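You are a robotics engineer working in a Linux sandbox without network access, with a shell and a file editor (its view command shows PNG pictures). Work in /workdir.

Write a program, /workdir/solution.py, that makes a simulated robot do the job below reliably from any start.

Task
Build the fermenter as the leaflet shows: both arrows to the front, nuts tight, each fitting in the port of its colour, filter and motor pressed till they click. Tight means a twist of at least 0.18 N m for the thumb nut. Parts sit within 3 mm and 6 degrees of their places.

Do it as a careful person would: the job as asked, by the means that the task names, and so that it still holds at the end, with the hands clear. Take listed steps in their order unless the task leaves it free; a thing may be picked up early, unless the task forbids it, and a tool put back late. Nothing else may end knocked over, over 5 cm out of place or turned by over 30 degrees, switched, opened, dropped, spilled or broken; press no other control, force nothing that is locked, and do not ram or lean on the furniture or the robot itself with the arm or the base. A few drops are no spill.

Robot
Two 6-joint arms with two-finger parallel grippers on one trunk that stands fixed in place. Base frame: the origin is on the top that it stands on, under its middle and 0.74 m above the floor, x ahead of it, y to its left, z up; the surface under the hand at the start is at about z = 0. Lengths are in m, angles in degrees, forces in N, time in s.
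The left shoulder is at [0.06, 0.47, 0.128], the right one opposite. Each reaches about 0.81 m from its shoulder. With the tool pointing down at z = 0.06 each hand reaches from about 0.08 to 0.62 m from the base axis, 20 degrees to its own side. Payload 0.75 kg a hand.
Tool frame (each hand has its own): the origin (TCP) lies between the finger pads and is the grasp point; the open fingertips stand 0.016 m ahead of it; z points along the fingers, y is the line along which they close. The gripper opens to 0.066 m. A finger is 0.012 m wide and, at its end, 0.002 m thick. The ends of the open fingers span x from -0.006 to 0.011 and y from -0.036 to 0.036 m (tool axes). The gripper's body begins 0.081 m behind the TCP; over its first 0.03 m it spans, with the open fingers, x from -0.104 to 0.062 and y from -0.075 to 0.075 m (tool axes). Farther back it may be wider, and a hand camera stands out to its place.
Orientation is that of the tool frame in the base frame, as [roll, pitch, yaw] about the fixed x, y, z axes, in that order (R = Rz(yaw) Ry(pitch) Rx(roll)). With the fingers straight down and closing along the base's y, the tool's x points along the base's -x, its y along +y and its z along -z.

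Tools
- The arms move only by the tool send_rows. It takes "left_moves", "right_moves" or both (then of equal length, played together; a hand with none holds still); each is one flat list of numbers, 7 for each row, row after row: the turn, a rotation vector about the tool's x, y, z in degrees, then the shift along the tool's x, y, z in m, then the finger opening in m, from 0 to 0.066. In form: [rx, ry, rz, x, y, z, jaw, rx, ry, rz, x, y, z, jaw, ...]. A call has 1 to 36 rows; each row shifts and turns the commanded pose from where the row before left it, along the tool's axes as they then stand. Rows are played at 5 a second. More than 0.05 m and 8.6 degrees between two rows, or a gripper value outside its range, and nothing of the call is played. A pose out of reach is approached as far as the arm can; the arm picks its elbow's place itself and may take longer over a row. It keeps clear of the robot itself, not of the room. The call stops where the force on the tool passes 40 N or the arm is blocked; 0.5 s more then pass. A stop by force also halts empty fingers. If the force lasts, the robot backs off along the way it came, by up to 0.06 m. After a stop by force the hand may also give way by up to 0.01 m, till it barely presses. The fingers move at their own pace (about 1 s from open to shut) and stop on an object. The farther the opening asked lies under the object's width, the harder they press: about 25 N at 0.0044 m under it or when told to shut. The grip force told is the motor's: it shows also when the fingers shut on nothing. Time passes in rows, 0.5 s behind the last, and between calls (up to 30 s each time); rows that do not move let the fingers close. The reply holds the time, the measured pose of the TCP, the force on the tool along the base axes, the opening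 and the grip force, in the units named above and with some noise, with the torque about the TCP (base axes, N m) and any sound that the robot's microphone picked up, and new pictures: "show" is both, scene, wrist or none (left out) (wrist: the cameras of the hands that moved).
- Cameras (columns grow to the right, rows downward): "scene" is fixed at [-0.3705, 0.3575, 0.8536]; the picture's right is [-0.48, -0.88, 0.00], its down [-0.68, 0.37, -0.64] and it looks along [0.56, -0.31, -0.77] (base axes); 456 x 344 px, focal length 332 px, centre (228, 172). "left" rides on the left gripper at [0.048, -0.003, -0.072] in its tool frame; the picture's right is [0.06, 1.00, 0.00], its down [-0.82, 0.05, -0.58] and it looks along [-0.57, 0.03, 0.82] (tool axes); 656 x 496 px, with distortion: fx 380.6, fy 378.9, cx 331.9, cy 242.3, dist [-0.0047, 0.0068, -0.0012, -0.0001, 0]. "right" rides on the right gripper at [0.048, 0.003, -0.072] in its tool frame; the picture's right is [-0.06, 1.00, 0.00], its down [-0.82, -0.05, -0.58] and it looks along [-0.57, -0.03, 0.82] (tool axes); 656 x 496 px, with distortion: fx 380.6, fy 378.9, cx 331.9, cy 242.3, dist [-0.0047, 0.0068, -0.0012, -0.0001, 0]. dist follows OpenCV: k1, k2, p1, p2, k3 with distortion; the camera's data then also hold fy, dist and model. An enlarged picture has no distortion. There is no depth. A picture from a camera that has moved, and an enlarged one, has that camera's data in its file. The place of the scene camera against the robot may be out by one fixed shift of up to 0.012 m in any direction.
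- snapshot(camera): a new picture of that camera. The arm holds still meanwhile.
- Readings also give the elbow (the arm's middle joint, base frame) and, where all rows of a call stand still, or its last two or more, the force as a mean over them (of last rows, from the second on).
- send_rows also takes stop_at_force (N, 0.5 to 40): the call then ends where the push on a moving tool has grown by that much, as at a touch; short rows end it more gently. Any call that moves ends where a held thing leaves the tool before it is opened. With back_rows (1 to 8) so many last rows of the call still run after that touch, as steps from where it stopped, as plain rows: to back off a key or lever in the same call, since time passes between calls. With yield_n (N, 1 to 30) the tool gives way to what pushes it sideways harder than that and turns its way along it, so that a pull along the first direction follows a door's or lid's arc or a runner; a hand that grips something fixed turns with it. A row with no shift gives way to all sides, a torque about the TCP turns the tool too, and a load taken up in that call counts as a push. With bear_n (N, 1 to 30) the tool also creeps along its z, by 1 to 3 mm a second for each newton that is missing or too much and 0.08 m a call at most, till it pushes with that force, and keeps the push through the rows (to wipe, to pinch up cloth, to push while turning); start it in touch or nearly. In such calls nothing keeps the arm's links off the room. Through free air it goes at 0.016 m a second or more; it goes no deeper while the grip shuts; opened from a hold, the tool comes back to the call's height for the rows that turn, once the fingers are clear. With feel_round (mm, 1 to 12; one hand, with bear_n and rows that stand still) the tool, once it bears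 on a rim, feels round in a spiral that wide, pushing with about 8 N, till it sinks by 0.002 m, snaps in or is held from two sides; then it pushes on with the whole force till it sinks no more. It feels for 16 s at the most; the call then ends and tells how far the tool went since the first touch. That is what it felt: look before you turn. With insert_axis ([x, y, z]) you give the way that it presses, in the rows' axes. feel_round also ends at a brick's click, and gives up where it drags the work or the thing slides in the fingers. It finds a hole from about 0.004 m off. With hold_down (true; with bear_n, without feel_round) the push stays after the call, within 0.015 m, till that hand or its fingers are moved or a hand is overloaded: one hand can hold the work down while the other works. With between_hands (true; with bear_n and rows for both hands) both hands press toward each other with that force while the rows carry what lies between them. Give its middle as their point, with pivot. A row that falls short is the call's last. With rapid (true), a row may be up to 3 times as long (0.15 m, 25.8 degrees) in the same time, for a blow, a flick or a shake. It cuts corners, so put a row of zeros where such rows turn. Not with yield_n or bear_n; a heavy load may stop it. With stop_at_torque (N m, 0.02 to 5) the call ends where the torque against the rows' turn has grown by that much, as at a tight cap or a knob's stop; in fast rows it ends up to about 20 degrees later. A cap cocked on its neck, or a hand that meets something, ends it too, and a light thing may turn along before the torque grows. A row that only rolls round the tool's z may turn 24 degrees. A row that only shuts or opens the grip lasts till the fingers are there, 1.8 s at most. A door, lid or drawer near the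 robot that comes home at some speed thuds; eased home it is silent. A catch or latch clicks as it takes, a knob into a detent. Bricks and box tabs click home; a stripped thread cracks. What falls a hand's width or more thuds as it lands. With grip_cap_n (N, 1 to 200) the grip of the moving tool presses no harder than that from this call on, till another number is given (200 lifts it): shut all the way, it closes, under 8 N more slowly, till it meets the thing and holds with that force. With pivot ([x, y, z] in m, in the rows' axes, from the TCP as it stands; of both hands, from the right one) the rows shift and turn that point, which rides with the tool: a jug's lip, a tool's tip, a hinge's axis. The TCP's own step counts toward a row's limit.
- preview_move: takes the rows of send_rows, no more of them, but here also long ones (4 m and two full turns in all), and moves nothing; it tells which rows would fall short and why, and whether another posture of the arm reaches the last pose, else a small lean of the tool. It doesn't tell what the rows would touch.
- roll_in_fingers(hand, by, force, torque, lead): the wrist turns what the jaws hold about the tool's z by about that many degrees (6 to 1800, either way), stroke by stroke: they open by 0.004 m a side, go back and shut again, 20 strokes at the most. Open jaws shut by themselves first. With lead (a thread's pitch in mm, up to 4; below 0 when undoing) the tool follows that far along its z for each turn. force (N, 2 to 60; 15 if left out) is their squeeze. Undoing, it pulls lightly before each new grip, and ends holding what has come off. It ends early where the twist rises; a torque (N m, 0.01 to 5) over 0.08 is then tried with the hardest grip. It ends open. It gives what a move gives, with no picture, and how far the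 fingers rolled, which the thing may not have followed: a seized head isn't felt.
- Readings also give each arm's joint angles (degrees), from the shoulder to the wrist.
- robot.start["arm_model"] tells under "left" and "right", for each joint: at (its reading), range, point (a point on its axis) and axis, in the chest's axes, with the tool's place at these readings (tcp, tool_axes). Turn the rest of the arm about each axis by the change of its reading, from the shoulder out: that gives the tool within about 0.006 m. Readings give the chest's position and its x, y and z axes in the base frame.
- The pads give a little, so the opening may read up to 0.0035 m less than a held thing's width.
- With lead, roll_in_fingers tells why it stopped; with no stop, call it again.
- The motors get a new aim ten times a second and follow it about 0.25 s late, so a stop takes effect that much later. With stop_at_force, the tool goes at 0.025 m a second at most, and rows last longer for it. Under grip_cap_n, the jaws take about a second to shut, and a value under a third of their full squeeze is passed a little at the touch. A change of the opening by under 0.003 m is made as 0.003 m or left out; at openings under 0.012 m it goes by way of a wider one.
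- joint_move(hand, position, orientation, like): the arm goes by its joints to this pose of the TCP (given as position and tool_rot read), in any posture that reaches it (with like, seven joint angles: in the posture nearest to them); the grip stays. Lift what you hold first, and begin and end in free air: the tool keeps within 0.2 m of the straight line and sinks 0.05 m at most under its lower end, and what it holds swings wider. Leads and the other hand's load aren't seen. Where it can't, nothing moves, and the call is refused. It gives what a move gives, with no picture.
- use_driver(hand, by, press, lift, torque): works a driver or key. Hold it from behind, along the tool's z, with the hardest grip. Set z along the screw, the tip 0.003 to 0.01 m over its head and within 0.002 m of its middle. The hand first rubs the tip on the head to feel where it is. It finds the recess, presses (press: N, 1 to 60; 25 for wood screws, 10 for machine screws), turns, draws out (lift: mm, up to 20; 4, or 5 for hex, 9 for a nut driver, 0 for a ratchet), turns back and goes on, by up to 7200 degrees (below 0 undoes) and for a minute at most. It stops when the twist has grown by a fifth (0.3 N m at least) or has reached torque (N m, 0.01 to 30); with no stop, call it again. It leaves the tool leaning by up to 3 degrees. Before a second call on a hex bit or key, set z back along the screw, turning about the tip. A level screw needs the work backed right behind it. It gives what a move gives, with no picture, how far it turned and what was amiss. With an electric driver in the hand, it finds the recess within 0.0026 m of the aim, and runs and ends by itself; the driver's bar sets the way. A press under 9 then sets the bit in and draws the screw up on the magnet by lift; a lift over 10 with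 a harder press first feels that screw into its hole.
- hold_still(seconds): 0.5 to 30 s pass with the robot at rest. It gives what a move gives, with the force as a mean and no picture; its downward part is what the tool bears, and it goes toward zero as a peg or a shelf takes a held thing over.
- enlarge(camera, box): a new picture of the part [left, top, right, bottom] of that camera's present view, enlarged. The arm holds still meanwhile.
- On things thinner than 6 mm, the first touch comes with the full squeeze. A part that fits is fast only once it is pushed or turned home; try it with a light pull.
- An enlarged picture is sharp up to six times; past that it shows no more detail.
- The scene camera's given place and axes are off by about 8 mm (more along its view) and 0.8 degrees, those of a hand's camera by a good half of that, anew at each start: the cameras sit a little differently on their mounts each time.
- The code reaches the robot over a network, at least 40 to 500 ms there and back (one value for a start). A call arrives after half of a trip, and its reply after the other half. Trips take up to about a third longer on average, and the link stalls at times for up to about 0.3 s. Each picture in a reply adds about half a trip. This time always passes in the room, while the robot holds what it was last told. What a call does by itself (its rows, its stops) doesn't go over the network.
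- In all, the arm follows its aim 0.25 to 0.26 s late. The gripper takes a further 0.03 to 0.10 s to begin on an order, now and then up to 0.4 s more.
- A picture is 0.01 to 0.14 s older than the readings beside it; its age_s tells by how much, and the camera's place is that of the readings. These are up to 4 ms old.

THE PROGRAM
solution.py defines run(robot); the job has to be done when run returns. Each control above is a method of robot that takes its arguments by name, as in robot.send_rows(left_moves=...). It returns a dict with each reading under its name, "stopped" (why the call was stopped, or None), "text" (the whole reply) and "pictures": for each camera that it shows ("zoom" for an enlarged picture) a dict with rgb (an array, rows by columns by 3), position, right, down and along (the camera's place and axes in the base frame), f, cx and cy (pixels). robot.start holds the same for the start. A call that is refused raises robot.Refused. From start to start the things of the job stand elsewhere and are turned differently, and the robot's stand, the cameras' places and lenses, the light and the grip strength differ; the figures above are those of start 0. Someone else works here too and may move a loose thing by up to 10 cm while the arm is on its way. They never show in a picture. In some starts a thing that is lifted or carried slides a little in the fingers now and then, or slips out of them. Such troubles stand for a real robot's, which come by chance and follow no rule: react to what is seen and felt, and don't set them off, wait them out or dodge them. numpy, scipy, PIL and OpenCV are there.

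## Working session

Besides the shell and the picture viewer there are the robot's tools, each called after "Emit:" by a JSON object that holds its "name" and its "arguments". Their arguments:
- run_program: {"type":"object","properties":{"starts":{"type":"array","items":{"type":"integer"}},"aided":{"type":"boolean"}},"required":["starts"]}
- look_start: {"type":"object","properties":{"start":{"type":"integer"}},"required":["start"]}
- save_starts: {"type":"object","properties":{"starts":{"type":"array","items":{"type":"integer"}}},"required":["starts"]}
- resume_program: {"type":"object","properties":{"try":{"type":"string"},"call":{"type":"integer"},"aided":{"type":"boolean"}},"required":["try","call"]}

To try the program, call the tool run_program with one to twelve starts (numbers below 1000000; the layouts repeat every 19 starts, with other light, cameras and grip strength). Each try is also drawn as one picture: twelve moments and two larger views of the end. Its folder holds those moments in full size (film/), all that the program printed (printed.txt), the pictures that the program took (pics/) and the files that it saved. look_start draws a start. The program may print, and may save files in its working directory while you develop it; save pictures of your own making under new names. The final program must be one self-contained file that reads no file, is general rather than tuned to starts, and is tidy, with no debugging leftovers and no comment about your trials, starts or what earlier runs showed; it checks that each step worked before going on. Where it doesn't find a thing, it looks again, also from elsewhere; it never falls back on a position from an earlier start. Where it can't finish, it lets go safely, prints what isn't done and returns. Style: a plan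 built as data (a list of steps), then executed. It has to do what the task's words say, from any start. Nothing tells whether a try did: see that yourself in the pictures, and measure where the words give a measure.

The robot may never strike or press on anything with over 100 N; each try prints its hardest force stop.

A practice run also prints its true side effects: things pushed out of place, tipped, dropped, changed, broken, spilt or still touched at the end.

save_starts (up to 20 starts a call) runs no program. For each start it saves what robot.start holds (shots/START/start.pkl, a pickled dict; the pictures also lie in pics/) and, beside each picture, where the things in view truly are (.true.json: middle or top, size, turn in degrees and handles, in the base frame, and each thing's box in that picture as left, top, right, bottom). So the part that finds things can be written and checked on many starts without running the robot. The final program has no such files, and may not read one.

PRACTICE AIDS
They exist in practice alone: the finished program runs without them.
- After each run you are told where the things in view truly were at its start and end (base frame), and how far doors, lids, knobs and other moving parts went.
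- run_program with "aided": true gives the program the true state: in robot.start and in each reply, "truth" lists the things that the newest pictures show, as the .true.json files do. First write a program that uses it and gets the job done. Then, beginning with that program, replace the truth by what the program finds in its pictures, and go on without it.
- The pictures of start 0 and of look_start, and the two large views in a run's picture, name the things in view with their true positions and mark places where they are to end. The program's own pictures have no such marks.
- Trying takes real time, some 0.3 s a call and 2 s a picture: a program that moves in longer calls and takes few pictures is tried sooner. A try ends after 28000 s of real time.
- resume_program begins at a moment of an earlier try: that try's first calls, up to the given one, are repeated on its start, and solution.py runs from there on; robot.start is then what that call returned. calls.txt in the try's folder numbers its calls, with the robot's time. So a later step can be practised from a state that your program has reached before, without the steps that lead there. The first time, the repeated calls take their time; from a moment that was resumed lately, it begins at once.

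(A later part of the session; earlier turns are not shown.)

```bash
cd /workdir && cat src/50_arm.py src/45_room.py src/40_kin.py
```

```text
# ------------------------------------------------------------------- an arm


class Trouble(Exception):
    """A step did not go as it should."""


class Blocked(Trouble):
    """Something is in the way of a hand."""


def eased(count):
    """Shares of a way, for so many rows, that start and end gently."""
    return (1 - np.cos(np.pi * np.arange(1, count + 1) / count)) / 2


def between(A, B, shares):
    """Poses on the straight way from A to B."""
    turn = rotvec(inv(A) @ B)
    return np.array([pose(A[:3, :3] @ rot(s * turn), A[:3, 3] + s * (B - A)[:3, 3]) for s in shares])


def steps_between(poses):
    """The turns (degrees) and shifts that lead from each pose to the next."""
    steps = inv(poses[:-1]) @ poses[1:]
    return np.c_[np.degrees(Rotation.from_matrix(steps[:, :3, :3]).as_rotvec()), steps[:, :3, 3]]


class Arm:
    """Brings one tool to true poses in spite of its joints' sag and friction."""

    SAG = np.array([0, -0.7, -0.5, 0, 0, 0])  # how far a joint's command lies from where it comes to
    STIFFNESS = np.radians([43, 265, 227, 78, 37, 10])  # N m a degree

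    def __init__(self, robot, side):
        self.robot, self.side, self.jaw, self.heard = robot, side, OPEN, ""
        self.balks = []  # postures in which the robot would not go on
        self.part, self.held = None, None  # the part in the fingers, and its pose in the tool frame
        self.shoulder = np.add(robot.start["chest position"], robot.start["arm_model"][side]["point"][1])
        self.read(robot.start)
        self.first_view = View(robot.start["pictures"][side])
        self.model = ArmModel(self.shoulder, inv(forward(self.shoulder, self.q)) @ self.first_view.told)
        self.sag, self.aim = self.SAG, self.q + self.SAG

    def read(self, reply):
        R = Rotation.from_euler("xyz", reply[self.side + "_tool_rot"], degrees=True).as_matrix()
        self.q = backward(self.shoulder, pose(R, reply[self.side + "_position"]))
        self.width = reply[self.side + "_width"]
        self.torque = np.array(reply[self.side + "_torque"])
        self.heard += str(reply.get("heard") or "")
        return reply

    def tool(self):
        return self.model.tool(self.q)

    def friction(self):
        """How far beyond its sag each joint's command must lie before it moves."""
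        reach = norm((apply(self.tool(), -0.12 * Z) - self.shoulder)[:2])
        return np.array([0.25 * reach, 1.75 * max(reach - 0.09, 0.05), 0.3, 0.05, 0.06, 0])

    def miss(self, T, point):
        """The way from a point of the tool frame to where the pose T has it."""
        return apply(T, point) - apply(self.tool(), point)

    def send(self, rows, **options):
        rows = np.c_[rows, np.full(len(rows), self.jaw)]
        reply = self.read(self.robot.send_rows(**{self.side + "_moves": rows.ravel().tolist()}, **options))
        if reply["stopped"]:
            self.aim = self.q
        if self.part and self.width < 0.6 * self.part.radius:
            part, self.part = self.part, None
            part.lost, part.T = True, shift(*self.tool()[:2, 3], -1)
            raise Trouble(f"the {part.name} slipped from the fingers")
        if "out of reach" in reply["text"]:
            self.aim = self.q + self.sag
            self.balks.append(self.q)
            raise Trouble(f"the {self.side} arm cannot reach where it should")
        return reply

    def grip(self, jaw, **options):
        self.jaw = min(jaw, OPEN)
        return self.send(np.zeros((1, 6)), **options)

    def roll(self, angle, **options):
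        """Turns the tool about its own axis."""
        count = int(np.ceil(abs(angle) / 23 + 1e-6))
        self.aim = self.aim + (0, 0, 0, 0, 0, angle)
        return self.send(np.outer([1] * count + [0], (0, 0, angle / count, 0, 0, 0)), **options)

    def play(self, aims):
        """Commands the joints to one aim after the other."""
        rows, self.aim = steps_between(forward(self.shoulder, np.vstack([self.aim, aims]))), aims[-1]
        for part in np.array_split(rows, int(np.ceil(len(rows) / 36))):
            reply = self.send(part)
            if reply["stopped"]:
                break
        return reply

    def follow(self, postures, free=True):
        """Leads the joints through postures; in free air it also learns their present sag."""
        before, lead, aims, anchor, friction = self.q, self.aim - self.q, [], self.q, self.friction()
        for posture in postures:
            moving = np.abs(posture - anchor) > 0.05
            lead = np.where(moving, self.sag + friction * np.sign(posture - anchor), lead)
            anchor = np.where(moving, posture, anchor)
            aims.append(anchor + lead)
        stopped = self.play(aims)["stopped"]
        if stopped:
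            self.balks.append(self.q)
            passed = np.argmin(norm(postures - self.q, axis=1))
            self.play(np.linspace(self.q, (postures[passed - 3] if passed > 2 else before) + self.sag, 8))
            raise Trouble(f"the {self.side} arm was {stopped}")
        if free:
            lag, way, friction = self.aim - self.q, np.sign(lead - self.sag), self.friction()
            dragged = ((self.q - before) * way > 0.06) & (np.abs(self.q - before) < 8)
            self.sag = np.where(dragged, lag - way * friction, np.clip(self.sag, lag - friction, lag + friction))

    def line(self, T, pace=0.012, free=True):
        """Goes straight to a pose, at a mean of pace metres a row."""
        step = twist(inv(self.tool()) @ T)
        count = int(np.ceil(max(norm(step[3:]) / pace, np.degrees(norm(step[:3])) / 4, 1)))
        self.follow(self.model.joints(between(self.tool(), T, [*eased(count), 1])), free)

    def move(self, way, pace=0.004, free=True):
        self.line(shift(*way) @ self.tool(), pace, free)

    def settle(self, T, point, within=0.0006):
        """Corrects until a point of the tool frame is where the pose T has it, unless something is in the way."""
        if np.degrees(norm(rotvec(inv(T) @ self.tool()))) > 0.8:
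            self.line(T)
        sags = []
        for _ in range(9):
            miss = self.miss(T, point)
            miss[2] *= abs(miss[2]) > 0.002
            if norm(miss) < within:
                return
            if sags and np.abs(self.sag - sags[0]).max() > 1.4:
                self.sag = sags[0]
                self.relax()
                break
            self.move(miss)
            sags.append(self.sag)
        if norm(miss) > 0.004:
            raise Blocked(f"the {self.side} arm does not get where it should")

    def relax(self):
        self.play([self.q + self.sag] * 2)

    def press(self, force, point):
        """Bears down with so many newtons at a point of the tool frame that rests on something."""
        wrench = np.r_[np.cross(apply(self.tool(), point), -force * Z), -force * Z]
        torques = joint_twists(self.shoulder, self.q).T @ wrench
        aim = self.q + self.sag + torques / self.STIFFNESS + 0.7 * self.friction() * np.tanh(torques)
        return self.play(self.aim + np.outer([*eased(4), 1], aim - self.aim))


# ------------------------------------------------------- the hand and the room

OPEN = 0.066
PAD = np.array([0, 0, 0.008])  # the middle of the pads' touch, in the tool frame
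TILTS, SPINS = np.arange(-150, 151, 10), np.arange(0, 360, 10)
ROUGH_HAND = np.array([(0, 0, -0.02, 0.055), (0, 0, -0.095, 0.08), (-0.085, 0, -0.12, 0.04), (0, 0, -0.16, 0.045)])
# Points of the hand, each with the distance that it must keep from its shoulder's axis.
OFF_SHOULDER = [(0, 0, 0, 0.128), (0, 0, -0.093, 0.138), (-0.095, 0, -0.119, 0.122),
                (0, -0.075, -0.093, 0.122), (0, 0.075, -0.093, 0.122)]
FINGER_EDGE = np.array([[0.0135, 0.0188, -0.015], [0.0086, 0.0019, 0.016], [0.0086, 0, 0.016],
                        [-0.001, 0, 0.016], [-0.024, 0.0065, -0.035]])


def finger_edge(width, side):
    """A finger's outline as the hand's own camera sees it, in the tool frame."""
    return (FINGER_EDGE + width / 2 * Y) * (1, side, 1)


def finger_shape(width):
    shape = Shape()
    for side in (-1, 1):
        edge = finger_edge(width, side)
        for a, b, inward, n in zip(edge, edge[1:], (-side * Y, -X, side * Y, side * Y), (24, 2, 12, 24)):
            shape.add(a + np.outer((np.arange(n) + 0.5) / n, b - a), unit(b - a), inward, "dark")
    return shape


def finger_mask(view, mount, width):
    """The pixels that the fingers and their carriages cover."""
    mask = np.zeros(view.blind.shape, np.uint8)
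    for side in (-1, 1):
        edge = view.project(apply(inv(mount), finger_edge(width, side)))
        carriage = edge[0] + (edge[1] - edge[0]) * 0.05
        root = edge[3] + (edge[4] - edge[3]) * 3
        border = side * 10 * view.size[0]
        outline = [(border, carriage[1]), carriage, *edge[1:], root, (border, root[1])]
        cv2.fillPoly(mask, [np.rint(outline).astype(np.int32)], 1)
    return cv2.dilate(mask, np.ones((9, 9))) > 0


def hand_solid(width):
    """The hand as it blocks the other camera's view, in the tool frame."""
    blocks = [((-0.045, -0.075, -0.2), (0.065, 0.075, -0.075))]
    for low, high, back, front, thick in ((-0.006, 0.0115, 0.005, 0.016, 0.006), (-0.015, 0.017, -0.015, 0.005, 0.019),
                                          (-0.029, 0.026, -0.08, -0.015, 0.028)):
        for y in (width / 2, -width / 2 - thick):
            blocks.append(((low, y, back), (high, y + thick, front)))
    return Solid(blocks=blocks)


def hand_balls(width):
    """Balls (x, y, z, radius) that fill the hand, in the tool frame."""
    balls = [(0.052, 0, -0.08, 0.015), (-0.095, 0, -0.119, 0.03), (-0.06, 0, -0.13, 0.024),
             (-0.005, 0, -0.135, 0.04), (0, 0, -0.175, 0.04)]
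    balls += [(x, y, -0.093, 0.018) for x in (-0.027, 0.010) for y in np.linspace(-0.06, 0.06, 7)]
    for back in (-0.0148, -0.011, -0.006, 0, 0.008, 0.018, 0.03, 0.043, 0.056, 0.069):
        half = np.interp(back, [-0.016, 0.042, 0.075], [0.001, 0.0123, 0.014])
        low = np.interp(back, [-0.016, 0.035, 0.056], [-0.001, -0.024, -0.029])
        high = np.interp(back, [-0.016, 0.048], [0.0086, 0.0255])
        balls += [(x, side * (width / 2 + half), -back, half)
                  for x in np.linspace(low + half, high - half, 3) for side in (-1, 1)]
    return np.array(balls)


def arm_balls(shoulder, postures, carried):
    """Centres and radii of the balls of an arm in many postures, with those its tool carries."""
    elbow, wrist, _, T = links(shoulder, postures)
    along = np.linspace(0.2, 1, 5)[:, None]
    centres = np.concatenate([shoulder + along * (elbow - shoulder)[:, None],
                              elbow[:, None] + along * (wrist - elbow)[:, None],
                              carried[:, :3] @ np.swapaxes(T[:, :3, :3], 1, 2) + T[:, None, :3, 3]], axis=1)
    return centres, np.r_[np.full(10, 0.045), carried[:, 3]]


def resting_poses(bulk):
    """The poses in which a turned solid can rest on a level top, with its axis leaning toward x."""
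    rims = np.array([(z, radius) for *_, low, high, radius in bulk.drums for z in (low, high)])
    masses = [(high - low) * radius ** 2 for *_, low, high, radius in bulk.drums]
    middle, leans = np.average(rims[:, 0], weights=np.repeat(masses, 2)), np.linspace(0, 180, 721)
    heights = ((rims - (middle, 0)) @ (-np.cos(np.radians(leans)), np.sin(np.radians(leans)))).max(0)
    stable = heights == minimum_filter1d(heights, 81)
    stable[[0, -1]] = rims[np.argsort(rims[:, 0])[[0, -1]], 1] >= 0.007
    return [pose(ry(lean), height * Z) @ shift(z=-middle) for lean, height in zip(leans[stable], heights[stable])]


class Thing:
    """A part or an obstacle, and where it was last seen."""

    def __init__(self, name, shape, bulk, hold=0.0, radius=0.0, T=None):
        self.name, self.shape, self.bulk, self.T = name, shape, bulk, T
        self.hold, self.radius = hold, radius  # where along its axis it is gripped, and its radius there
        heights = [z for drum in bulk.drums for z in drum[2:4]] + [end[2] for block in bulk.blocks for end in block]
        self.tip, self.top = min(heights), max(heights)
        self.attitudes = resting_poses(bulk) if name in COLOURS else [pose()]
        self.mark, self.lost, self.clicked = None, T is None, False
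        self.not_at = []  # places where a close look did not find it

    def levelled(self, T):
        """A pose with its axis set to the nearest slope at which the thing can rest."""
        slope = min([1] + [rest[2, 2] for rest in self.attitudes], key=lambda slope: abs(slope - T[2, 2]))
        true = unit(T[:3, 2] * (1, 1, 0)) * np.sqrt(1 - slope ** 2) + slope * Z
        return pose(swing(T[:3, 2], true) @ T[:3, :3], T[:3, 3])

    def short(self):
        """The way from a grip back to where the fingers are clear of the part."""
        return shift(z=self.hold - self.top - 0.016)

    def grips(self):
        """Tool poses in the part's frame, for each tilt against its axis and each spin about it."""
        holds = np.where(np.abs(TILTS) > 110, self.hold / 2, self.hold)
        return np.array([[pose(rz(spin) @ ry(180 - tilt), hold * Z) @ shift(*-PAD) for spin in SPINS]
                         for tilt, hold in zip(TILTS, holds)])


def turned(*drums):
    """A solid of drums (low, high, radius) on one axis."""
    return Solid([(*AXIS, *drum) for drum in drums])


def fitting(name):
    drums = dict(condenser=[(0, 0.060, 0.0114), (0.060, 0.074, 0.005)],
                 filter=[(0, 0.014, 0.007), (0.014, FILTER_TOP, 0.0125), (FILTER_TOP, 0.035, 0.003)]
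                 ).get(name, [(0, CAP_TOP, 0.01), (CAP_TOP, 0.040, 0.003)])
    hold, radius = dict(condenser=(0.044, 0.0114), filter=(0.0155, 0.0125)).get(name, (0.016, 0.01))
    if name in RODS:
        drums.append((-RODS[name][0], 0, RODS[name][1]))
    return Thing(name, fitting_shape(name), turned(*drums), hold, radius)


def fixtures(shoulders):
    """The robot's trunk and feet, and the bounds of the bench, along which other people's things stand."""
    pole = [(0.016 - 0.3 * z, 0, z, z + 0.05, 0.03) for z in np.arange(0.1, 0.6, 0.05)]
    trunk = Solid([(*AXIS, 0, 0.1, 0.052), *pole])
    foot = turned((0, 0.025, 0.105), (0, 0.09, 0.075), (0, 0.16, 0.055))
    bounds = Solid(blocks=[((0.6, -1, 0), (1, 1, 1)), ((0.51, -1, 0), (1, 1, 0.11)), ((-1, -1, 0), (-0.08, 1, 0.03)),
                           ((-1, 0.66, 0), (1, 1, 1)), ((-1, -1, 0), (1, -0.66, 1))])
    return [Thing("trunk", None, trunk, T=pose()), Thing("bounds", None, bounds, T=pose()),
            *(Thing("foot", None, foot, T=shift(*shoulder[:2])) for shoulder in shoulders)]


def inventory():
    stand, plate = turned((0, RIM, 0.06)), turned((0, PLATE_TOP, 0.06), (PLATE_TOP, BOSS_TOP, 0.013))
    stand.blocks.append(((-0.095, -0.083, 0), (0.095, 0.08, 0.03)))
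    for x in (-STUD_OUT, STUD_OUT):
        stand.drums += [(x, 0, 0, RIM, 0.011), (x, 0, RIM, STUD_TOP, 0.003)]
        plate.drums.append((x, 0, 0, PLATE_TOP, 0.015))
    shaft = turned((0, 0.006, 0.047), (0, 0.07, 0.022), (0.07, SHAFT_TOP, 0.005))
    nut = turned((0, 0.006, 0.007), (0.006, NUT_TOP, 0.0135))
    board = [((-0.21, -0.105 + 0.14 * k / 8, 0), (0.21, 0.1, 0.27 * (k + 1) / 8)) for k in range(8)]
    things = [
        Thing("stand", stand_shape(), stand),
        Thing("holder", holder_shape(SLOTS), Solid(blocks=[((-0.085, -0.055, 0), (0.085, 0.055, HOLDER_TOP))])),
        Thing("leaflet", leaflet_shape(), Solid(blocks=board)),
        Thing("shaft", shaft_shape(), shaft, 0.12, 0.005),
        Thing("plate", plate_shape(), plate, 0.021, 0.013),
        Thing("motor", motor_shape(), turned((0, MOTOR_TOP, 0.018), (MOTOR_TOP, 0.083, 0.006)), 0.058, 0.018),
        *(Thing(name, nut_shape(), nut, 0.013, 0.0135) for name in NUTS),
        *map(fitting, SLOTS)]
    return {thing.name: thing for thing in things}


# ---------------------------------------------------------------- kinematics
# Joints: waist, shoulder, elbow, forearm roll, wrist pitch, wrist roll.

UPPER_ARM, FOREARM, HAND, UPPER_ARM_SET = 0.30594, 0.3, 0.1997, 78.69
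JOINT_LOW = np.array([-170, -100, 35, -120, 15, -170])
JOINT_HIGH = np.array([170, 66, 158, 120, 122, 170])


def euler(order, *angles):
    return Rotation.from_euler(order, np.stack(angles, -1), degrees=True).as_matrix()


def links(shoulder, q):
    """Elbow, wrist, the forearm's axes and the tool pose, for one posture or many."""
    q = np.asarray(q, float).T
    forearm = euler("ZY", q[0], q[1] + q[2] - 90)
    elbow = shoulder + UPPER_ARM * euler("ZY", q[0], q[1] - UPPER_ARM_SET)[..., 0]
    wrist = elbow + FOREARM * forearm[..., 0]
    T = np.zeros(q.shape[1:] + (4, 4))
    T[..., :3, :3] = forearm @ euler("XYX", *q[3:]) @ ry(90)
    T[..., :3, 3], T[..., 3, 3] = wrist + HAND * T[..., :3, 2], 1
    return elbow, wrist, forearm, T


def forward(shoulder, q):
    return links(shoulder, q)[3]


def backward(shoulder, T):
    """The joints for one tool pose or many; out of reach, the elbow comes out straight."""
    wrist = T[..., :3, 3] - HAND * T[..., :3, 2] - shoulder
    span = np.clip(norm(wrist, axis=-1), 0.02, UPPER_ARM + FOREARM - 1e-6)
    waist = np.degrees(np.arctan2(wrist[..., 1], wrist[..., 0]))
    rise = np.degrees(np.arctan2(wrist[..., 2], norm(wrist[..., :2], axis=-1)))
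    upper = rise + np.degrees(np.arccos((UPPER_ARM ** 2 + span ** 2 - FOREARM ** 2) / (2 * UPPER_ARM * span)))
    lower = rise - np.degrees(np.arccos((FOREARM ** 2 + span ** 2 - UPPER_ARM ** 2) / (2 * FOREARM * span)))
    hand = np.swapaxes(euler("ZY", waist, -lower), -1, -2) @ T[..., :3, :3] @ ry(-90)
    arm = np.stack([waist, UPPER_ARM_SET - upper, 90 - UPPER_ARM_SET + upper - lower], -1)
    return np.concatenate([arm, Rotation.from_matrix(hand).as_euler("XYX", degrees=True)], -1)


def joint_twists(shoulder, q):
    """The twist in the base frame for a radian of each joint, as columns."""
    elbow, wrist, forearm, T = links(shoulder, q)
    axes = np.array([Z, forearm[:, 1], forearm[:, 1], forearm[:, 0], (forearm @ rx(q[3]))[:, 1], T[:3, 2]])
    return np.c_[axes, np.cross([shoulder, shoulder, elbow, wrist, wrist, wrist], axes)].T


class ArmModel:
    """Turns an arm's readings into true poses, by errors that Calibration estimates."""

    # Spreads of the errors: six joint offsets, a twist of the base, a twist of the camera.
    SPREAD = np.r_[np.radians([0.7, 0.3, 0.4, 2.2, 2.5, 2.2, 0.3, 0.3, 0.01]), 0.007, 0.004, 0.002,
                   np.radians([0.35, 0.35, 0.35]), 0.004, 0.004, 0.004]

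    def __init__(self, shoulder, mount):
        self.shoulder, self.nominal_mount, self.errors = shoulder, mount, np.zeros(18)

    def base(self):
        return shift(*self.shoulder) @ untwist(self.errors[6:12]) @ shift(*-self.shoulder)

    def mount(self):
        return self.nominal_mount @ untwist(self.errors[12:])

    def tool(self, q):
        return self.base() @ forward(self.shoulder, q + np.degrees(self.errors[:6]))

    def joints(self, T):
        return backward(self.shoulder, inv(self.base()) @ T) - np.degrees(self.errors[:6])

    def camera(self, q):
        """The camera's pose, and its twist in the base frame for a unit of each error."""
        place = self.tool(q) @ self.mount()
        joints = joint_twists(self.shoulder, q + np.degrees(self.errors[:6]))
        return place, np.hstack([joints, adjoint(shift(*self.shoulder)), adjoint(place)])


def tempered(weight, floor):
    """A fit's weight, made no surer than the covariance floor allows."""
    return weight @ inv(3 * np.eye(6) + floor @ weight)


class Calibration:
    """Estimates both arms' errors from all sightings of level things of known height."""

    def __init__(self, models):
        self.models, self.marks, self.sightings, self.finger_fits = models, [], [], []
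        self.covariance = np.diag(np.tile(ArmModel.SPREAD, len(models)) ** 2)

    def columns(self, model):
        return slice(18 * self.models.index(model), 18 * self.models.index(model) + 18)

    def doubt(self, model, q):
        """Covariance of a camera's pose, in the base frame."""
        J = model.camera(q)[1]
        return J @ self.covariance[self.columns(model), self.columns(model)] @ J.T

    def add_fingers(self, model, fit):
        self.finger_fits.append((model, fit.T, tempered(fit.weight, spread(0.5, 0.0003))))
        self.solve()

    def add_sighting(self, model, q, mark, fit):
        """Takes in a fit of a thing; gives the thing's mark, a new one if it has none or has been moved."""
        weight = tempered(fit.weight, spread(0.1, 0.0002))
        if mark is not None:
            miss, J, _ = self.equation(model, q, mark, fit.T, weight)
            if miss @ weight @ inv(np.eye(6) + J @ self.covariance @ J.T @ weight) @ miss > 60:
                mark = None
        if mark is None:
            mark, T = len(self.marks), model.camera(q)[0] @ fit.T
            self.marks.append(pose(rz(heading(T[:, 0])), (*T[:2, 3], 0)))
        self.sightings.append((model, q, mark, fit.T, weight))
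        self.solve()
        return mark

    def equation(self, model, q, mark, T, weight):
        """How far a sighting misses its mark, and how that changes with each unknown."""
        first, (place, moves) = 18 * len(self.models), model.camera(q)
        J = np.zeros((6, first + 3 * len(self.marks)))
        J[:, self.columns(model)] = -adjoint(inv(self.marks[mark])) @ moves
        J[2:5, first + 3 * mark:first + 3 * mark + 3] = np.eye(3)
        return twist(inv(place @ T) @ self.marks[mark]), J, weight

    def equations(self, size):
        for sighting in self.sightings:
            yield self.equation(*sighting)
        for model, T, weight in self.finger_fits:
            J = np.zeros((6, size))
            J[:, self.columns(model)][:, 12:] = -adjoint(model.mount())
            yield twist(inv(model.mount() @ T)), J, weight

    def solve(self):
        first = 18 * len(self.models)
        prior = np.r_[np.tile(ArmModel.SPREAD, len(self.models)), np.ones(3 * len(self.marks))] ** -2
        for tolerance in (1e3, 100, 15, 15):
            normal = np.diag(prior)
            pull = -prior * np.concatenate([m.errors for m in self.models] + [np.zeros(3 * len(self.marks))])
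            for miss, J, weight in self.equations(len(prior)):
                weight = weight / (1 + miss @ weight @ miss / tolerance)
                normal += J.T @ weight @ J
                pull -= J.T @ weight @ miss
            step = np.linalg.solve(normal, pull)
            for model in self.models:
                model.errors = model.errors + step[self.columns(model)]
            self.marks = [T @ untwist(np.r_[0, 0, s, 0]) for T, s in zip(self.marks, step[first:].reshape(-1, 3))]
        self.covariance = inv(normal)
```

```bash
cd /workdir && cat src/70_job.py
```

```text
# ---------------------------------------------------------------- the skills

FINGERTIP = np.array([0.004, 0, 0.016])
SLIDE = spread(np.array([0.5, 3, 0.5]), np.array([0.003, 0.0007, 0.003]))  # of a part between the pads
REGRIP = 8  # what one more move of a part costs, in the measure of an arm's strain
TIGHT = 0.24  # N m as read at the wrist: 0.18, with room for the friction and the noise in that reading
WELL_TIGHT = 0.36  # what is aimed at, if the fingers hold that long


class Seat(NamedTuple):
    """Where a part belongs on its host, or where it can rest on the bare table."""

    host: str
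    T: np.ndarray  # the part's pose in the host's frame
    mouths: tuple = ()  # the heights over that pose at which the part enters something
    proud: float = 0.0  # how far it stands out until it is screwed or pressed home
    search: float = 0.0015  # how far around its place the mouth is felt for
    keyed: bool = False  # whether its turn about its axis matters
    watched: bool = False  # whether the other hand looks on from the side

    def over(self):
        """The height from which a part is let down into the seat."""
        return max(self.mouths, default=0.01) + 0.02


class Builder(Finder):
    """The steps of the build."""

    def seat_pose(self, seat, height=0.0):
        return shift(z=height) @ (self.things[seat.host].T if seat.host else pose()) @ seat.T

    # Choosing a way

    def grip_costs(self, arm, part, T, rise, play):
        """The strain of each grip on a part at T, with so much play between the open fingers."""
        grips, hand = part.grips().reshape(-1, 4, 4), hand_balls(2 * part.radius + play)
        own = hand[:, :3] @ np.swapaxes(grips[:, :3, :3], 1, 2) + grips[:, None, :3, 3]
        cost = np.where((part.bulk.distance(own) - hand[:, 3]).min(1) > 0.001, 20 * (T @ grips)[:, 2, 1] ** 2, np.inf)
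        for poses, share in ((T @ grips, 1), (T @ grips @ part.short(), 0.5), (shift(z=rise) @ T @ grips, 0.5)):
            able = np.isfinite(cost)
            if able.any():
                cost[able] += share * self.strain(arm, poses[able], hand, [part])
        return cost.reshape(len(TILTS), len(SPINS))

    def rests(self, part):
        """Seats in which a part can be left for a while: its slot in the holder, and free places on the table."""
        seats, keyed = [], part.name == "plate"
        if part.name in SLOTS and not part.lost:
            seats.append(Seat("holder", shift(*SLOTS[part.name], HOLDER_TOP), (max(-part.tip, 0.009),), watched=True))
        attitudes = [pose(rz(yaw)) @ rest for rest in part.attitudes if not 0.2 < abs(rest[2, 2]) < 1
                     for yaw in range(0, 360, 45 if keyed or rest[2, 2] < 1 else 360)]
        spots = np.mgrid[0.04:0.33:0.02, -0.5:0.51:0.02, 0:1].reshape(3, -1).T
        room = np.minimum(self.room(spots + 0.01 * Z, [part]), 0.13)
        for arm in self.arms:
            spot = spots[np.argmax(room - 0.3 * np.abs(norm(spots - arm.shoulder, axis=1) - 0.35))]
            seats += [Seat("", shift(*spot) @ attitude, keyed=keyed) for attitude in attitudes]
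        return seats

    def best_way(self, part, seat):
        """The arm, grip and stop of a part's first move; it is laid down and taken anew where one grip won't do."""
        slant = (TILTS / 15) ** 2 + 2 * REGRIP * (np.abs(TILTS) > 30) * (not seat.watched)
        for stops in ([seat], [*self.rests(part), seat]):
            take = [self.grip_costs(arm, part, part.T, 0.04 - part.tip * part.T[2, 2], 0.016) for arm in self.arms]
            costs = np.array([take] + [[self.grip_costs(arm, part, self.seat_pose(stop, stop.proud), stop.over(),
                                                        0.008 if stop is seat else 0.016) for arm in self.arms]
                                       for stop in stops])
            costs[-1] = 1.5 * costs[-1] + slant[:, None]
            shared = costs if seat.keyed else costs.min(-1, keepdims=True)
            moves = (shared[:, None] + shared).min((2, 3, 4)) + REGRIP
            total = moves[0, 1:] + shortest_path(moves, indices=len(stops))[1:]
            if total.min() < 3 * REGRIP:
                break
        if np.isinf(total.min()):
            raise Trouble(f"no grip suits the {part.name}")
        side, tilt, spin = np.unravel_index(np.argmin(costs[0] + shared[1 + np.argmin(total)]), costs[0].shape)
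        return self.arms[side], part.grips()[tilt, spin], stops[np.argmin(total)]

    # Taking

    def sight(self, arm, part):
        """Measures a loose part from close by."""
        view = self.look(arm)
        self.check(view, self.things["holder"] if part in self.stock else part, 0.005)
        if part in self.stock:
            fit = self.fit(view, part, [part.T], 0.001)
            if fit.good():
                self.note(view, part, fit)

    def pick(self, arm, part, take):
        self.park(self.partner(arm))
        arm.jaw = OPEN
        short = part.short()
        looks = np.array([shift(z=up) @ part.T @ take @ shift(0.015, 0, -back)
                          for back, up in ((0.075, 0), (0.055, 0), (0.04, 0.03), (0, 0.07))])
        fine = np.isfinite(self.strain(arm, looks, hand_balls(OPEN), least=0.005))
        self.travel(arm, looks[fine][0] if fine.any() else part.T @ take @ short)
        self.sight(arm, part)
        arm.line(part.T @ take @ short)
        self.sight(arm, part)
        arm.jaw = 2 * part.radius + 0.016
        arm.settle(part.T @ take @ short, PAD, 0.0015)
        arm.line(part.T @ take, 0.006)
        arm.settle(part.T @ take, PAD)
        arm.grip(0, grip_cap_n=200)
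        if abs(arm.width + 0.001 - 2 * part.radius) > 0.004:
            part.lost = True
            raise Trouble(f"the fingers missed the {part.name}")
        rise = 0.04 - part.tip * part.T[2, 2]
        arm.part, arm.held, part.T = part, inv(arm.tool()) @ part.T, None
        self.restock([other for other in self.stock if other is not part])
        arm.move(rise * Z, 0.008)

    # Putting

    def post_watcher(self, arm, part, seat, poses):
        """Sends the other hand to where it sees a part in its seat, clear of the given poses of this one."""
        other, postures = self.partner(arm), [arm.q, *arm.model.joints(np.array(poses))]
        T = self.watchpoint(other, self.seat_pose(seat, max(part.hold, 0.04))[:3, 3], poses[0][:3, 1], postures)
        if T is not None:
            other.jaw = OPEN
            self.travel(other, T)

    def side_view(self, arm, seat, height):
        """The other hand's picture of a seat and of so much above it, placed by the host in it."""
        host, middle = self.things[seat.host], self.seat_pose(seat, (height - seat.T[2, 3]) / 2)[:3, 3]
        view = self.look(self.partner(arm), middle, 0.085)
        fit = self.fit(view, host, [host.T], 0.0015, 0.3, 0.0015, 0.1)
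        if fit.good(0.4, 60):
            view.place = host.T @ inv(fit.T)
        elif fit.refuted():
            self.check(view, host, 0.002)
        return view

    def fit_in_hand(self, view, arm):
        """Finds how the part sits between the pads, where it may have slid, swung or turned."""
        part, pads, held = arm.part, inv(view.place) @ arm.tool() @ shift(*PAD), shift(*-PAD) @ arm.held
        reach = min(0.008 * view.K[0, 0] / norm(pads[:3, 3]), 40)
        doubt = carry(pads, SLIDE) + carry(pads @ held, spread(3 * Z, 0))
        yaws = range(-18, 19, 6) if part.name == "plate" else [0]
        swung = [pads @ pose(ry(angle)) @ held @ pose(rz(yaw)) for angle in range(-21, 22, 3) for yaw in yaws]
        slid = [swung @ shift(z=-way) for way in np.arange(0, part.top - part.hold + 0.004, 0.008)]
        self.screen(view, part)
        fit = match(view, part.shape, [pads @ held], doubt, reach)
        other = max((match(view, part.shape, guesses, doubt, 0.7 * reach) for guesses in slid), key=Fit.merit)
        fit = other if other.merit() > 1.3 * fit.merit() else fit
        if fit.good() or fit.good(0.75, 10):
            arm.held = shift(*PAD) @ inv(pads) @ fit.T
        return fit

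    def measure(self, arm, seat, from_side):
        """Finds the host under the hand, and the part in it."""
        views, held = [self.look(arm)], arm.held
        if seat.host:
            self.check(views[0], self.things[seat.host], 0.001)
        if seat.watched:
            views.insert(0 if from_side else 1, self.side_view(arm, seat, seat.over() + arm.part.hold))
        fits = [self.fit_in_hand(view, arm) for view in views if arm.held is held]
        if seat.host and arm.held is held and fits[0].refuted():
            arm.part.lost = True
            raise Trouble(f"the {arm.part.name} has turned in the fingers")

    def lower(self, arm, goal, mouths, proud):
        """Lowers the part through each mouth till it rests; tells whether it got there."""
        T, tip = goal @ inv(arm.held), apply(arm.held, arm.part.tip * Z)

        def height():
            return -arm.miss(T, tip)[2]

        def sinks_under(limit, aim):
            for _ in range(2):
                if height() > limit:
                    arm.move(arm.miss(T, tip) + aim * Z, 0.003, free=False)
            return height() <= limit

        for mouth in mouths:
            arm.line(shift(z=min(mouth + 0.012, height())) @ T, 0.006)
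            arm.settle(shift(z=mouth + 0.005) @ T, tip, 0.0005)
            if not sinks_under(max(mouth - 0.005, (mouth + proud) / 2), mouth - 0.008):
                return False
            if norm(arm.miss(T, tip)[:2]) > 0.0035:
                return False
        if height() > proud + 0.012:
            arm.line(shift(z=proud + 0.002) @ T, 0.008, free=False)
        sinks_under(proud + 0.0015, proud - 0.002)
        for force in (5, 8, 10, 12, 14):
            arm.press(force, tip)
            if height() < proud + 0.0025:
                return True
        return False

    def insert(self, arm, seat):
        poses = [self.seat_pose(seat, height) @ inv(arm.held) for height in (seat.over(), 0)]
        self.park(self.partner(arm))
        self.travel(arm, poses[0])
        if seat.watched:
            self.post_watcher(arm, arm.part, seat, poses)
        for k in range(10):
            self.measure(arm, seat, from_side=k % 2 or not seat.keyed)
            spiral = shift(*rz(137 * k) @ X * seat.search * np.sqrt(k / 9))
            with suppress(Blocked):
                if self.lower(arm, spiral @ self.seat_pose(seat), seat.mouths, seat.proud) or not seat.host:
                    return
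            arm.line(self.seat_pose(seat, seat.over()) @ inv(arm.held), 0.008)
        raise Trouble(f"the {arm.part.name} does not go into its seat")

    def release(self, arm):
        part = arm.part
        arm.relax()
        arm.part, part.T = None, part.levelled(arm.tool() @ arm.held)
        arm.grip(2 * part.radius + 0.009)
        arm.move((part.top - part.hold + 0.035) * Z, 0.008)
        arm.grip(OPEN)

    def put(self, arm, seats):
        """Leaves the part in that one of some seats, and turned that way, which suits the arm best."""
        part, choices, hand = arm.part, [], hand_balls(2 * arm.part.radius + 0.008)
        for seat in seats:
            helds = np.array([arm.held @ pose(rz(spin)) for spin in ([0] if seat.keyed else SPINS)])
            cost = sum(self.strain(arm, self.seat_pose(seat, height) @ inv(helds), hand, [part], least=-0.002)
                       for height in (seat.proud, seat.over()))
            cost += 20 * (self.seat_pose(seat) @ inv(helds))[:, 2, 1] ** 2
            choices.append((cost.min(), seat, helds[np.argmin(cost)]))
        cost, seat, arm.held = min(choices, key=lambda choice: choice[0])
        if np.isinf(cost):
            raise Trouble(f"the {arm.side} arm cannot put the {part.name} down")
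        arm.heard = ""
        self.insert(arm, seat)
        self.release(arm)
        if seat.host:
            self.confirm(arm, part, seat, seat.proud)

    def seat_views(self, arm, part, seat):
        """Pictures of a seat: from the side, from where the hand is, then from elsewhere."""
        if seat.watched:
            yield self.side_view(arm, seat, part.top)
        used = []
        while len(used) < 3:
            if used:
                self.park(self.partner(arm))
                self.travel(arm, self.viewpoint(arm, self.seat_pose(seat, part.hold)[:3, 3], 0.2, used))
            used.append(arm.tool())
            view = self.look(arm)
            self.check(view, self.things[seat.host], 0.001)
            yield view

    def confirm(self, arm, part, seat, height):
        """Sees that a part stands in its seat, and no more than so high over it."""
        for view in self.seat_views(arm, part, seat):
            part.T = self.seat_pose(seat, height)
            fit = self.fit(view, part, [part.T], 0.001, 1, 0.003, 1)
            if fit.good(0.55) or fit.good(0.75, 14):
                break
        else:
            part.lost, self.built = True, [other for other in self.built if other is not part]
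            raise Trouble(f"the {part.name} is not in its seat")
        if fit.good(0.7) and (view.place @ fit.T - part.T)[2, 3] > 0.003:
            part.T = part.levelled(view.place @ fit.T)
            raise Trouble(f"the {part.name} stands too high")

    def place(self, part, seat):
        """Brings a part into its seat, unless it is there."""
        if part in self.built:
            return
        for _ in range(5):
            if part.name in NUTS:
                self.inspect(self.by_nearness(part.T[:3, 3])[0], part)
            arm, take, stop = self.best_way(part, seat)
            self.pick(arm, part, take)
            self.put(arm, [stop])
            if stop is seat:
                part.clicked = "snap" in arm.heard
                self.built.append(part)
                return
        raise Trouble(f"the {part.name} gets no nearer to its seat")

    # Making fast

    def upright_poses(self, arm, point, on_tool):
        """Poses with the fingers straight down and on_tool at a point, for each roll of the wrist."""
        T = pose(rz(heading(point - arm.shoulder)) @ ry(180), point)
        return np.array([T @ pose(rz(roll)) @ shift(*-on_tool) for roll in range(-150, 151, 10)])

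    def best_stroke(self, nut, point):
        """The arm, first pose and angle of the longest clear turn of the wrist about a nut."""
        strokes = []
        for arm in self.arms:
            poses = self.upright_poses(arm, point, PAD)
            cost = np.r_[self.strain(arm, poses, hand_balls(0.038), [nut], least=0.003), np.inf]
            for first in np.flatnonzero(np.isfinite(cost)):
                count = np.argmin(np.isfinite(cost[first:]))
                strokes.append((count - 4 * cost[first:first + count].mean(), arm, poses[first], 10 * (count - 1)))
        if not strokes:
            raise Trouble(f"no hand gets at the {nut.name}")
        return max(strokes, key=lambda stroke: stroke[0])[1:]

    def wring(self, arm):
        """Turns on in small steps till the nut is well tight or the fingers slip; gives the greatest twist."""
        start, twists, greatest = arm.tool()[:3, 3], [0, 0], 0
        while len(twists) < 20 and np.mean(twists[-2:]) < WELL_TIGHT:
            arm.roll(3)
            twists.append(-arm.torque @ forward(arm.shoulder, arm.q)[:3, 2])
            greatest = max(greatest, np.mean(twists[-2:]))
            if norm(arm.tool()[:3, 3] - start) > 0.0025 or greatest > max(TIGHT, twists[-1] + 0.09):
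                break
        return greatest

    def tighten(self, nut, seat):
        """Runs a nut down with a light grip, then tightens it with a hard one."""
        self.place(nut, seat)
        arm, T, angle = self.best_stroke(nut, self.seat_pose(seat, nut.hold - 0.001)[:3, 3])
        self.park(self.partner(arm))
        arm.jaw = OPEN
        self.travel(arm, shift(z=0.035) @ T @ pose(rz(angle / 2)))
        self.check(self.look(arm), self.things[seat.host], 0.001)
        T = shift(*(self.seat_pose(seat)[:3, 3] - apply(T, PAD))[:2]) @ T
        arm.roll(-angle / 2)
        arm.jaw, snug, tight, twists = 0.038, False, False, [0]
        for _ in range(10 + int(2500 / angle)):
            grip = T @ shift(-0.0015, 0, 0.001) if snug else T
            arm.line(grip, 0.006)
            arm.settle(grip, PAD, 0.001)
            arm.grip(0, grip_cap_n=200 if snug else 15)
            if arm.width < 1.7 * nut.radius:
                break
            if snug:
                twists.append(self.wring(arm))
                snug = twists[-1] > 0.1 or max(twists) > 0.18
                tight = twists[-1] > WELL_TIGHT or sum(twist > TIGHT for twist in twists) > 2
            else:
                snug = arm.roll(angle, stop_at_torque=0.09)["stopped"] or norm(arm.miss(T, PAD)) > 0.006
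            arm.relax()
            arm.grip(0.038, grip_cap_n=200)
            if tight:
                break
            arm.settle(shift(*arm.miss(T, PAD)) @ arm.tool(), PAD, 0.0025)
            arm.roll(arm.model.joints(T)[5] - arm.q[5])
        arm.move(0.04 * Z, 0.008)
        arm.grip(OPEN)
        self.confirm(arm, nut, seat, 0 if tight else seat.proud)
        if not tight:
            raise Trouble(f"the {nut.name} does not get tight")

    def click(self, part, seat):
        """Presses on a part's top with the fingertips, harder and harder, till it clicks."""
        self.place(part, seat)
        if part.clicked:
            return
        face, width = (FILTER_TOP, 0.014) if part.name == "filter" else (MOTOR_TOP, 0.021)
        point, choices = self.seat_pose(seat, seat.proud + face)[:3, 3], []
        for arm in self.arms:
            poses = self.upright_poses(arm, point, FINGERTIP)
            cost = sum(self.strain(arm, shift(z=z) @ poses, hand_balls(width), [part]) for z in (-0.003, 0.03))
            choices.append((cost.min(), arm, poses[np.argmin(cost)]))
        _, arm, T = min(choices, key=lambda choice: choice[0])
        self.park(self.partner(arm))
        arm.jaw, arm.heard = width, ""
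        self.travel(arm, shift(z=0.03) @ T)
        self.post_watcher(arm, part, seat, [T])
        arm.settle(shift(z=0.016) @ T, FINGERTIP)
        arm.line(T, 0.005, free=False)
        for force in range(6, 39, 4):
            if arm.press(force, FINGERTIP)["stopped"] or "snap" in arm.heard:
                break
        arm.press(0, FINGERTIP)
        arm.move(0.045 * Z, 0.008)
        arm.grip(OPEN)
        part.clicked = "snap" in arm.heard
        self.confirm(arm, part, seat, 0 if part.clicked else seat.proud)
        if not part.clicked:
            raise Trouble(f"the {part.name} did not click")

    def free_hands(self):
        """Lays down what the hands hold, and lifts them clear."""
        for arm in self.arms:
            if arm.part:
                self.put(arm, self.rests(arm.part))
            elif arm.tool()[2, 3] < 0.25:
                arm.grip(arm.width + 0.012, grip_cap_n=200)
                with suppress(Trouble):
                    arm.move(0.05 * Z, 0.008)

    def recover(self):
        self.free_hands()
        for thing in self.things.values():
            if thing.lost and thing.T is not None:
                self.find(thing)

    def stand_back(self):
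        self.free_hands()
        for arm in self.arms:
            self.park(arm)

    def let_go(self):
        """Lets down whatever a hand still holds till it touches, leaves it there and stands back."""
        for arm in self.arms:
            before = np.inf
            while arm.part and arm.tool()[2, 3] < before - 0.003:
                before = arm.tool()[2, 3]
                arm.move(-0.008 * Z, free=False)
            if arm.part:
                self.release(arm)
        self.stand_back()
```

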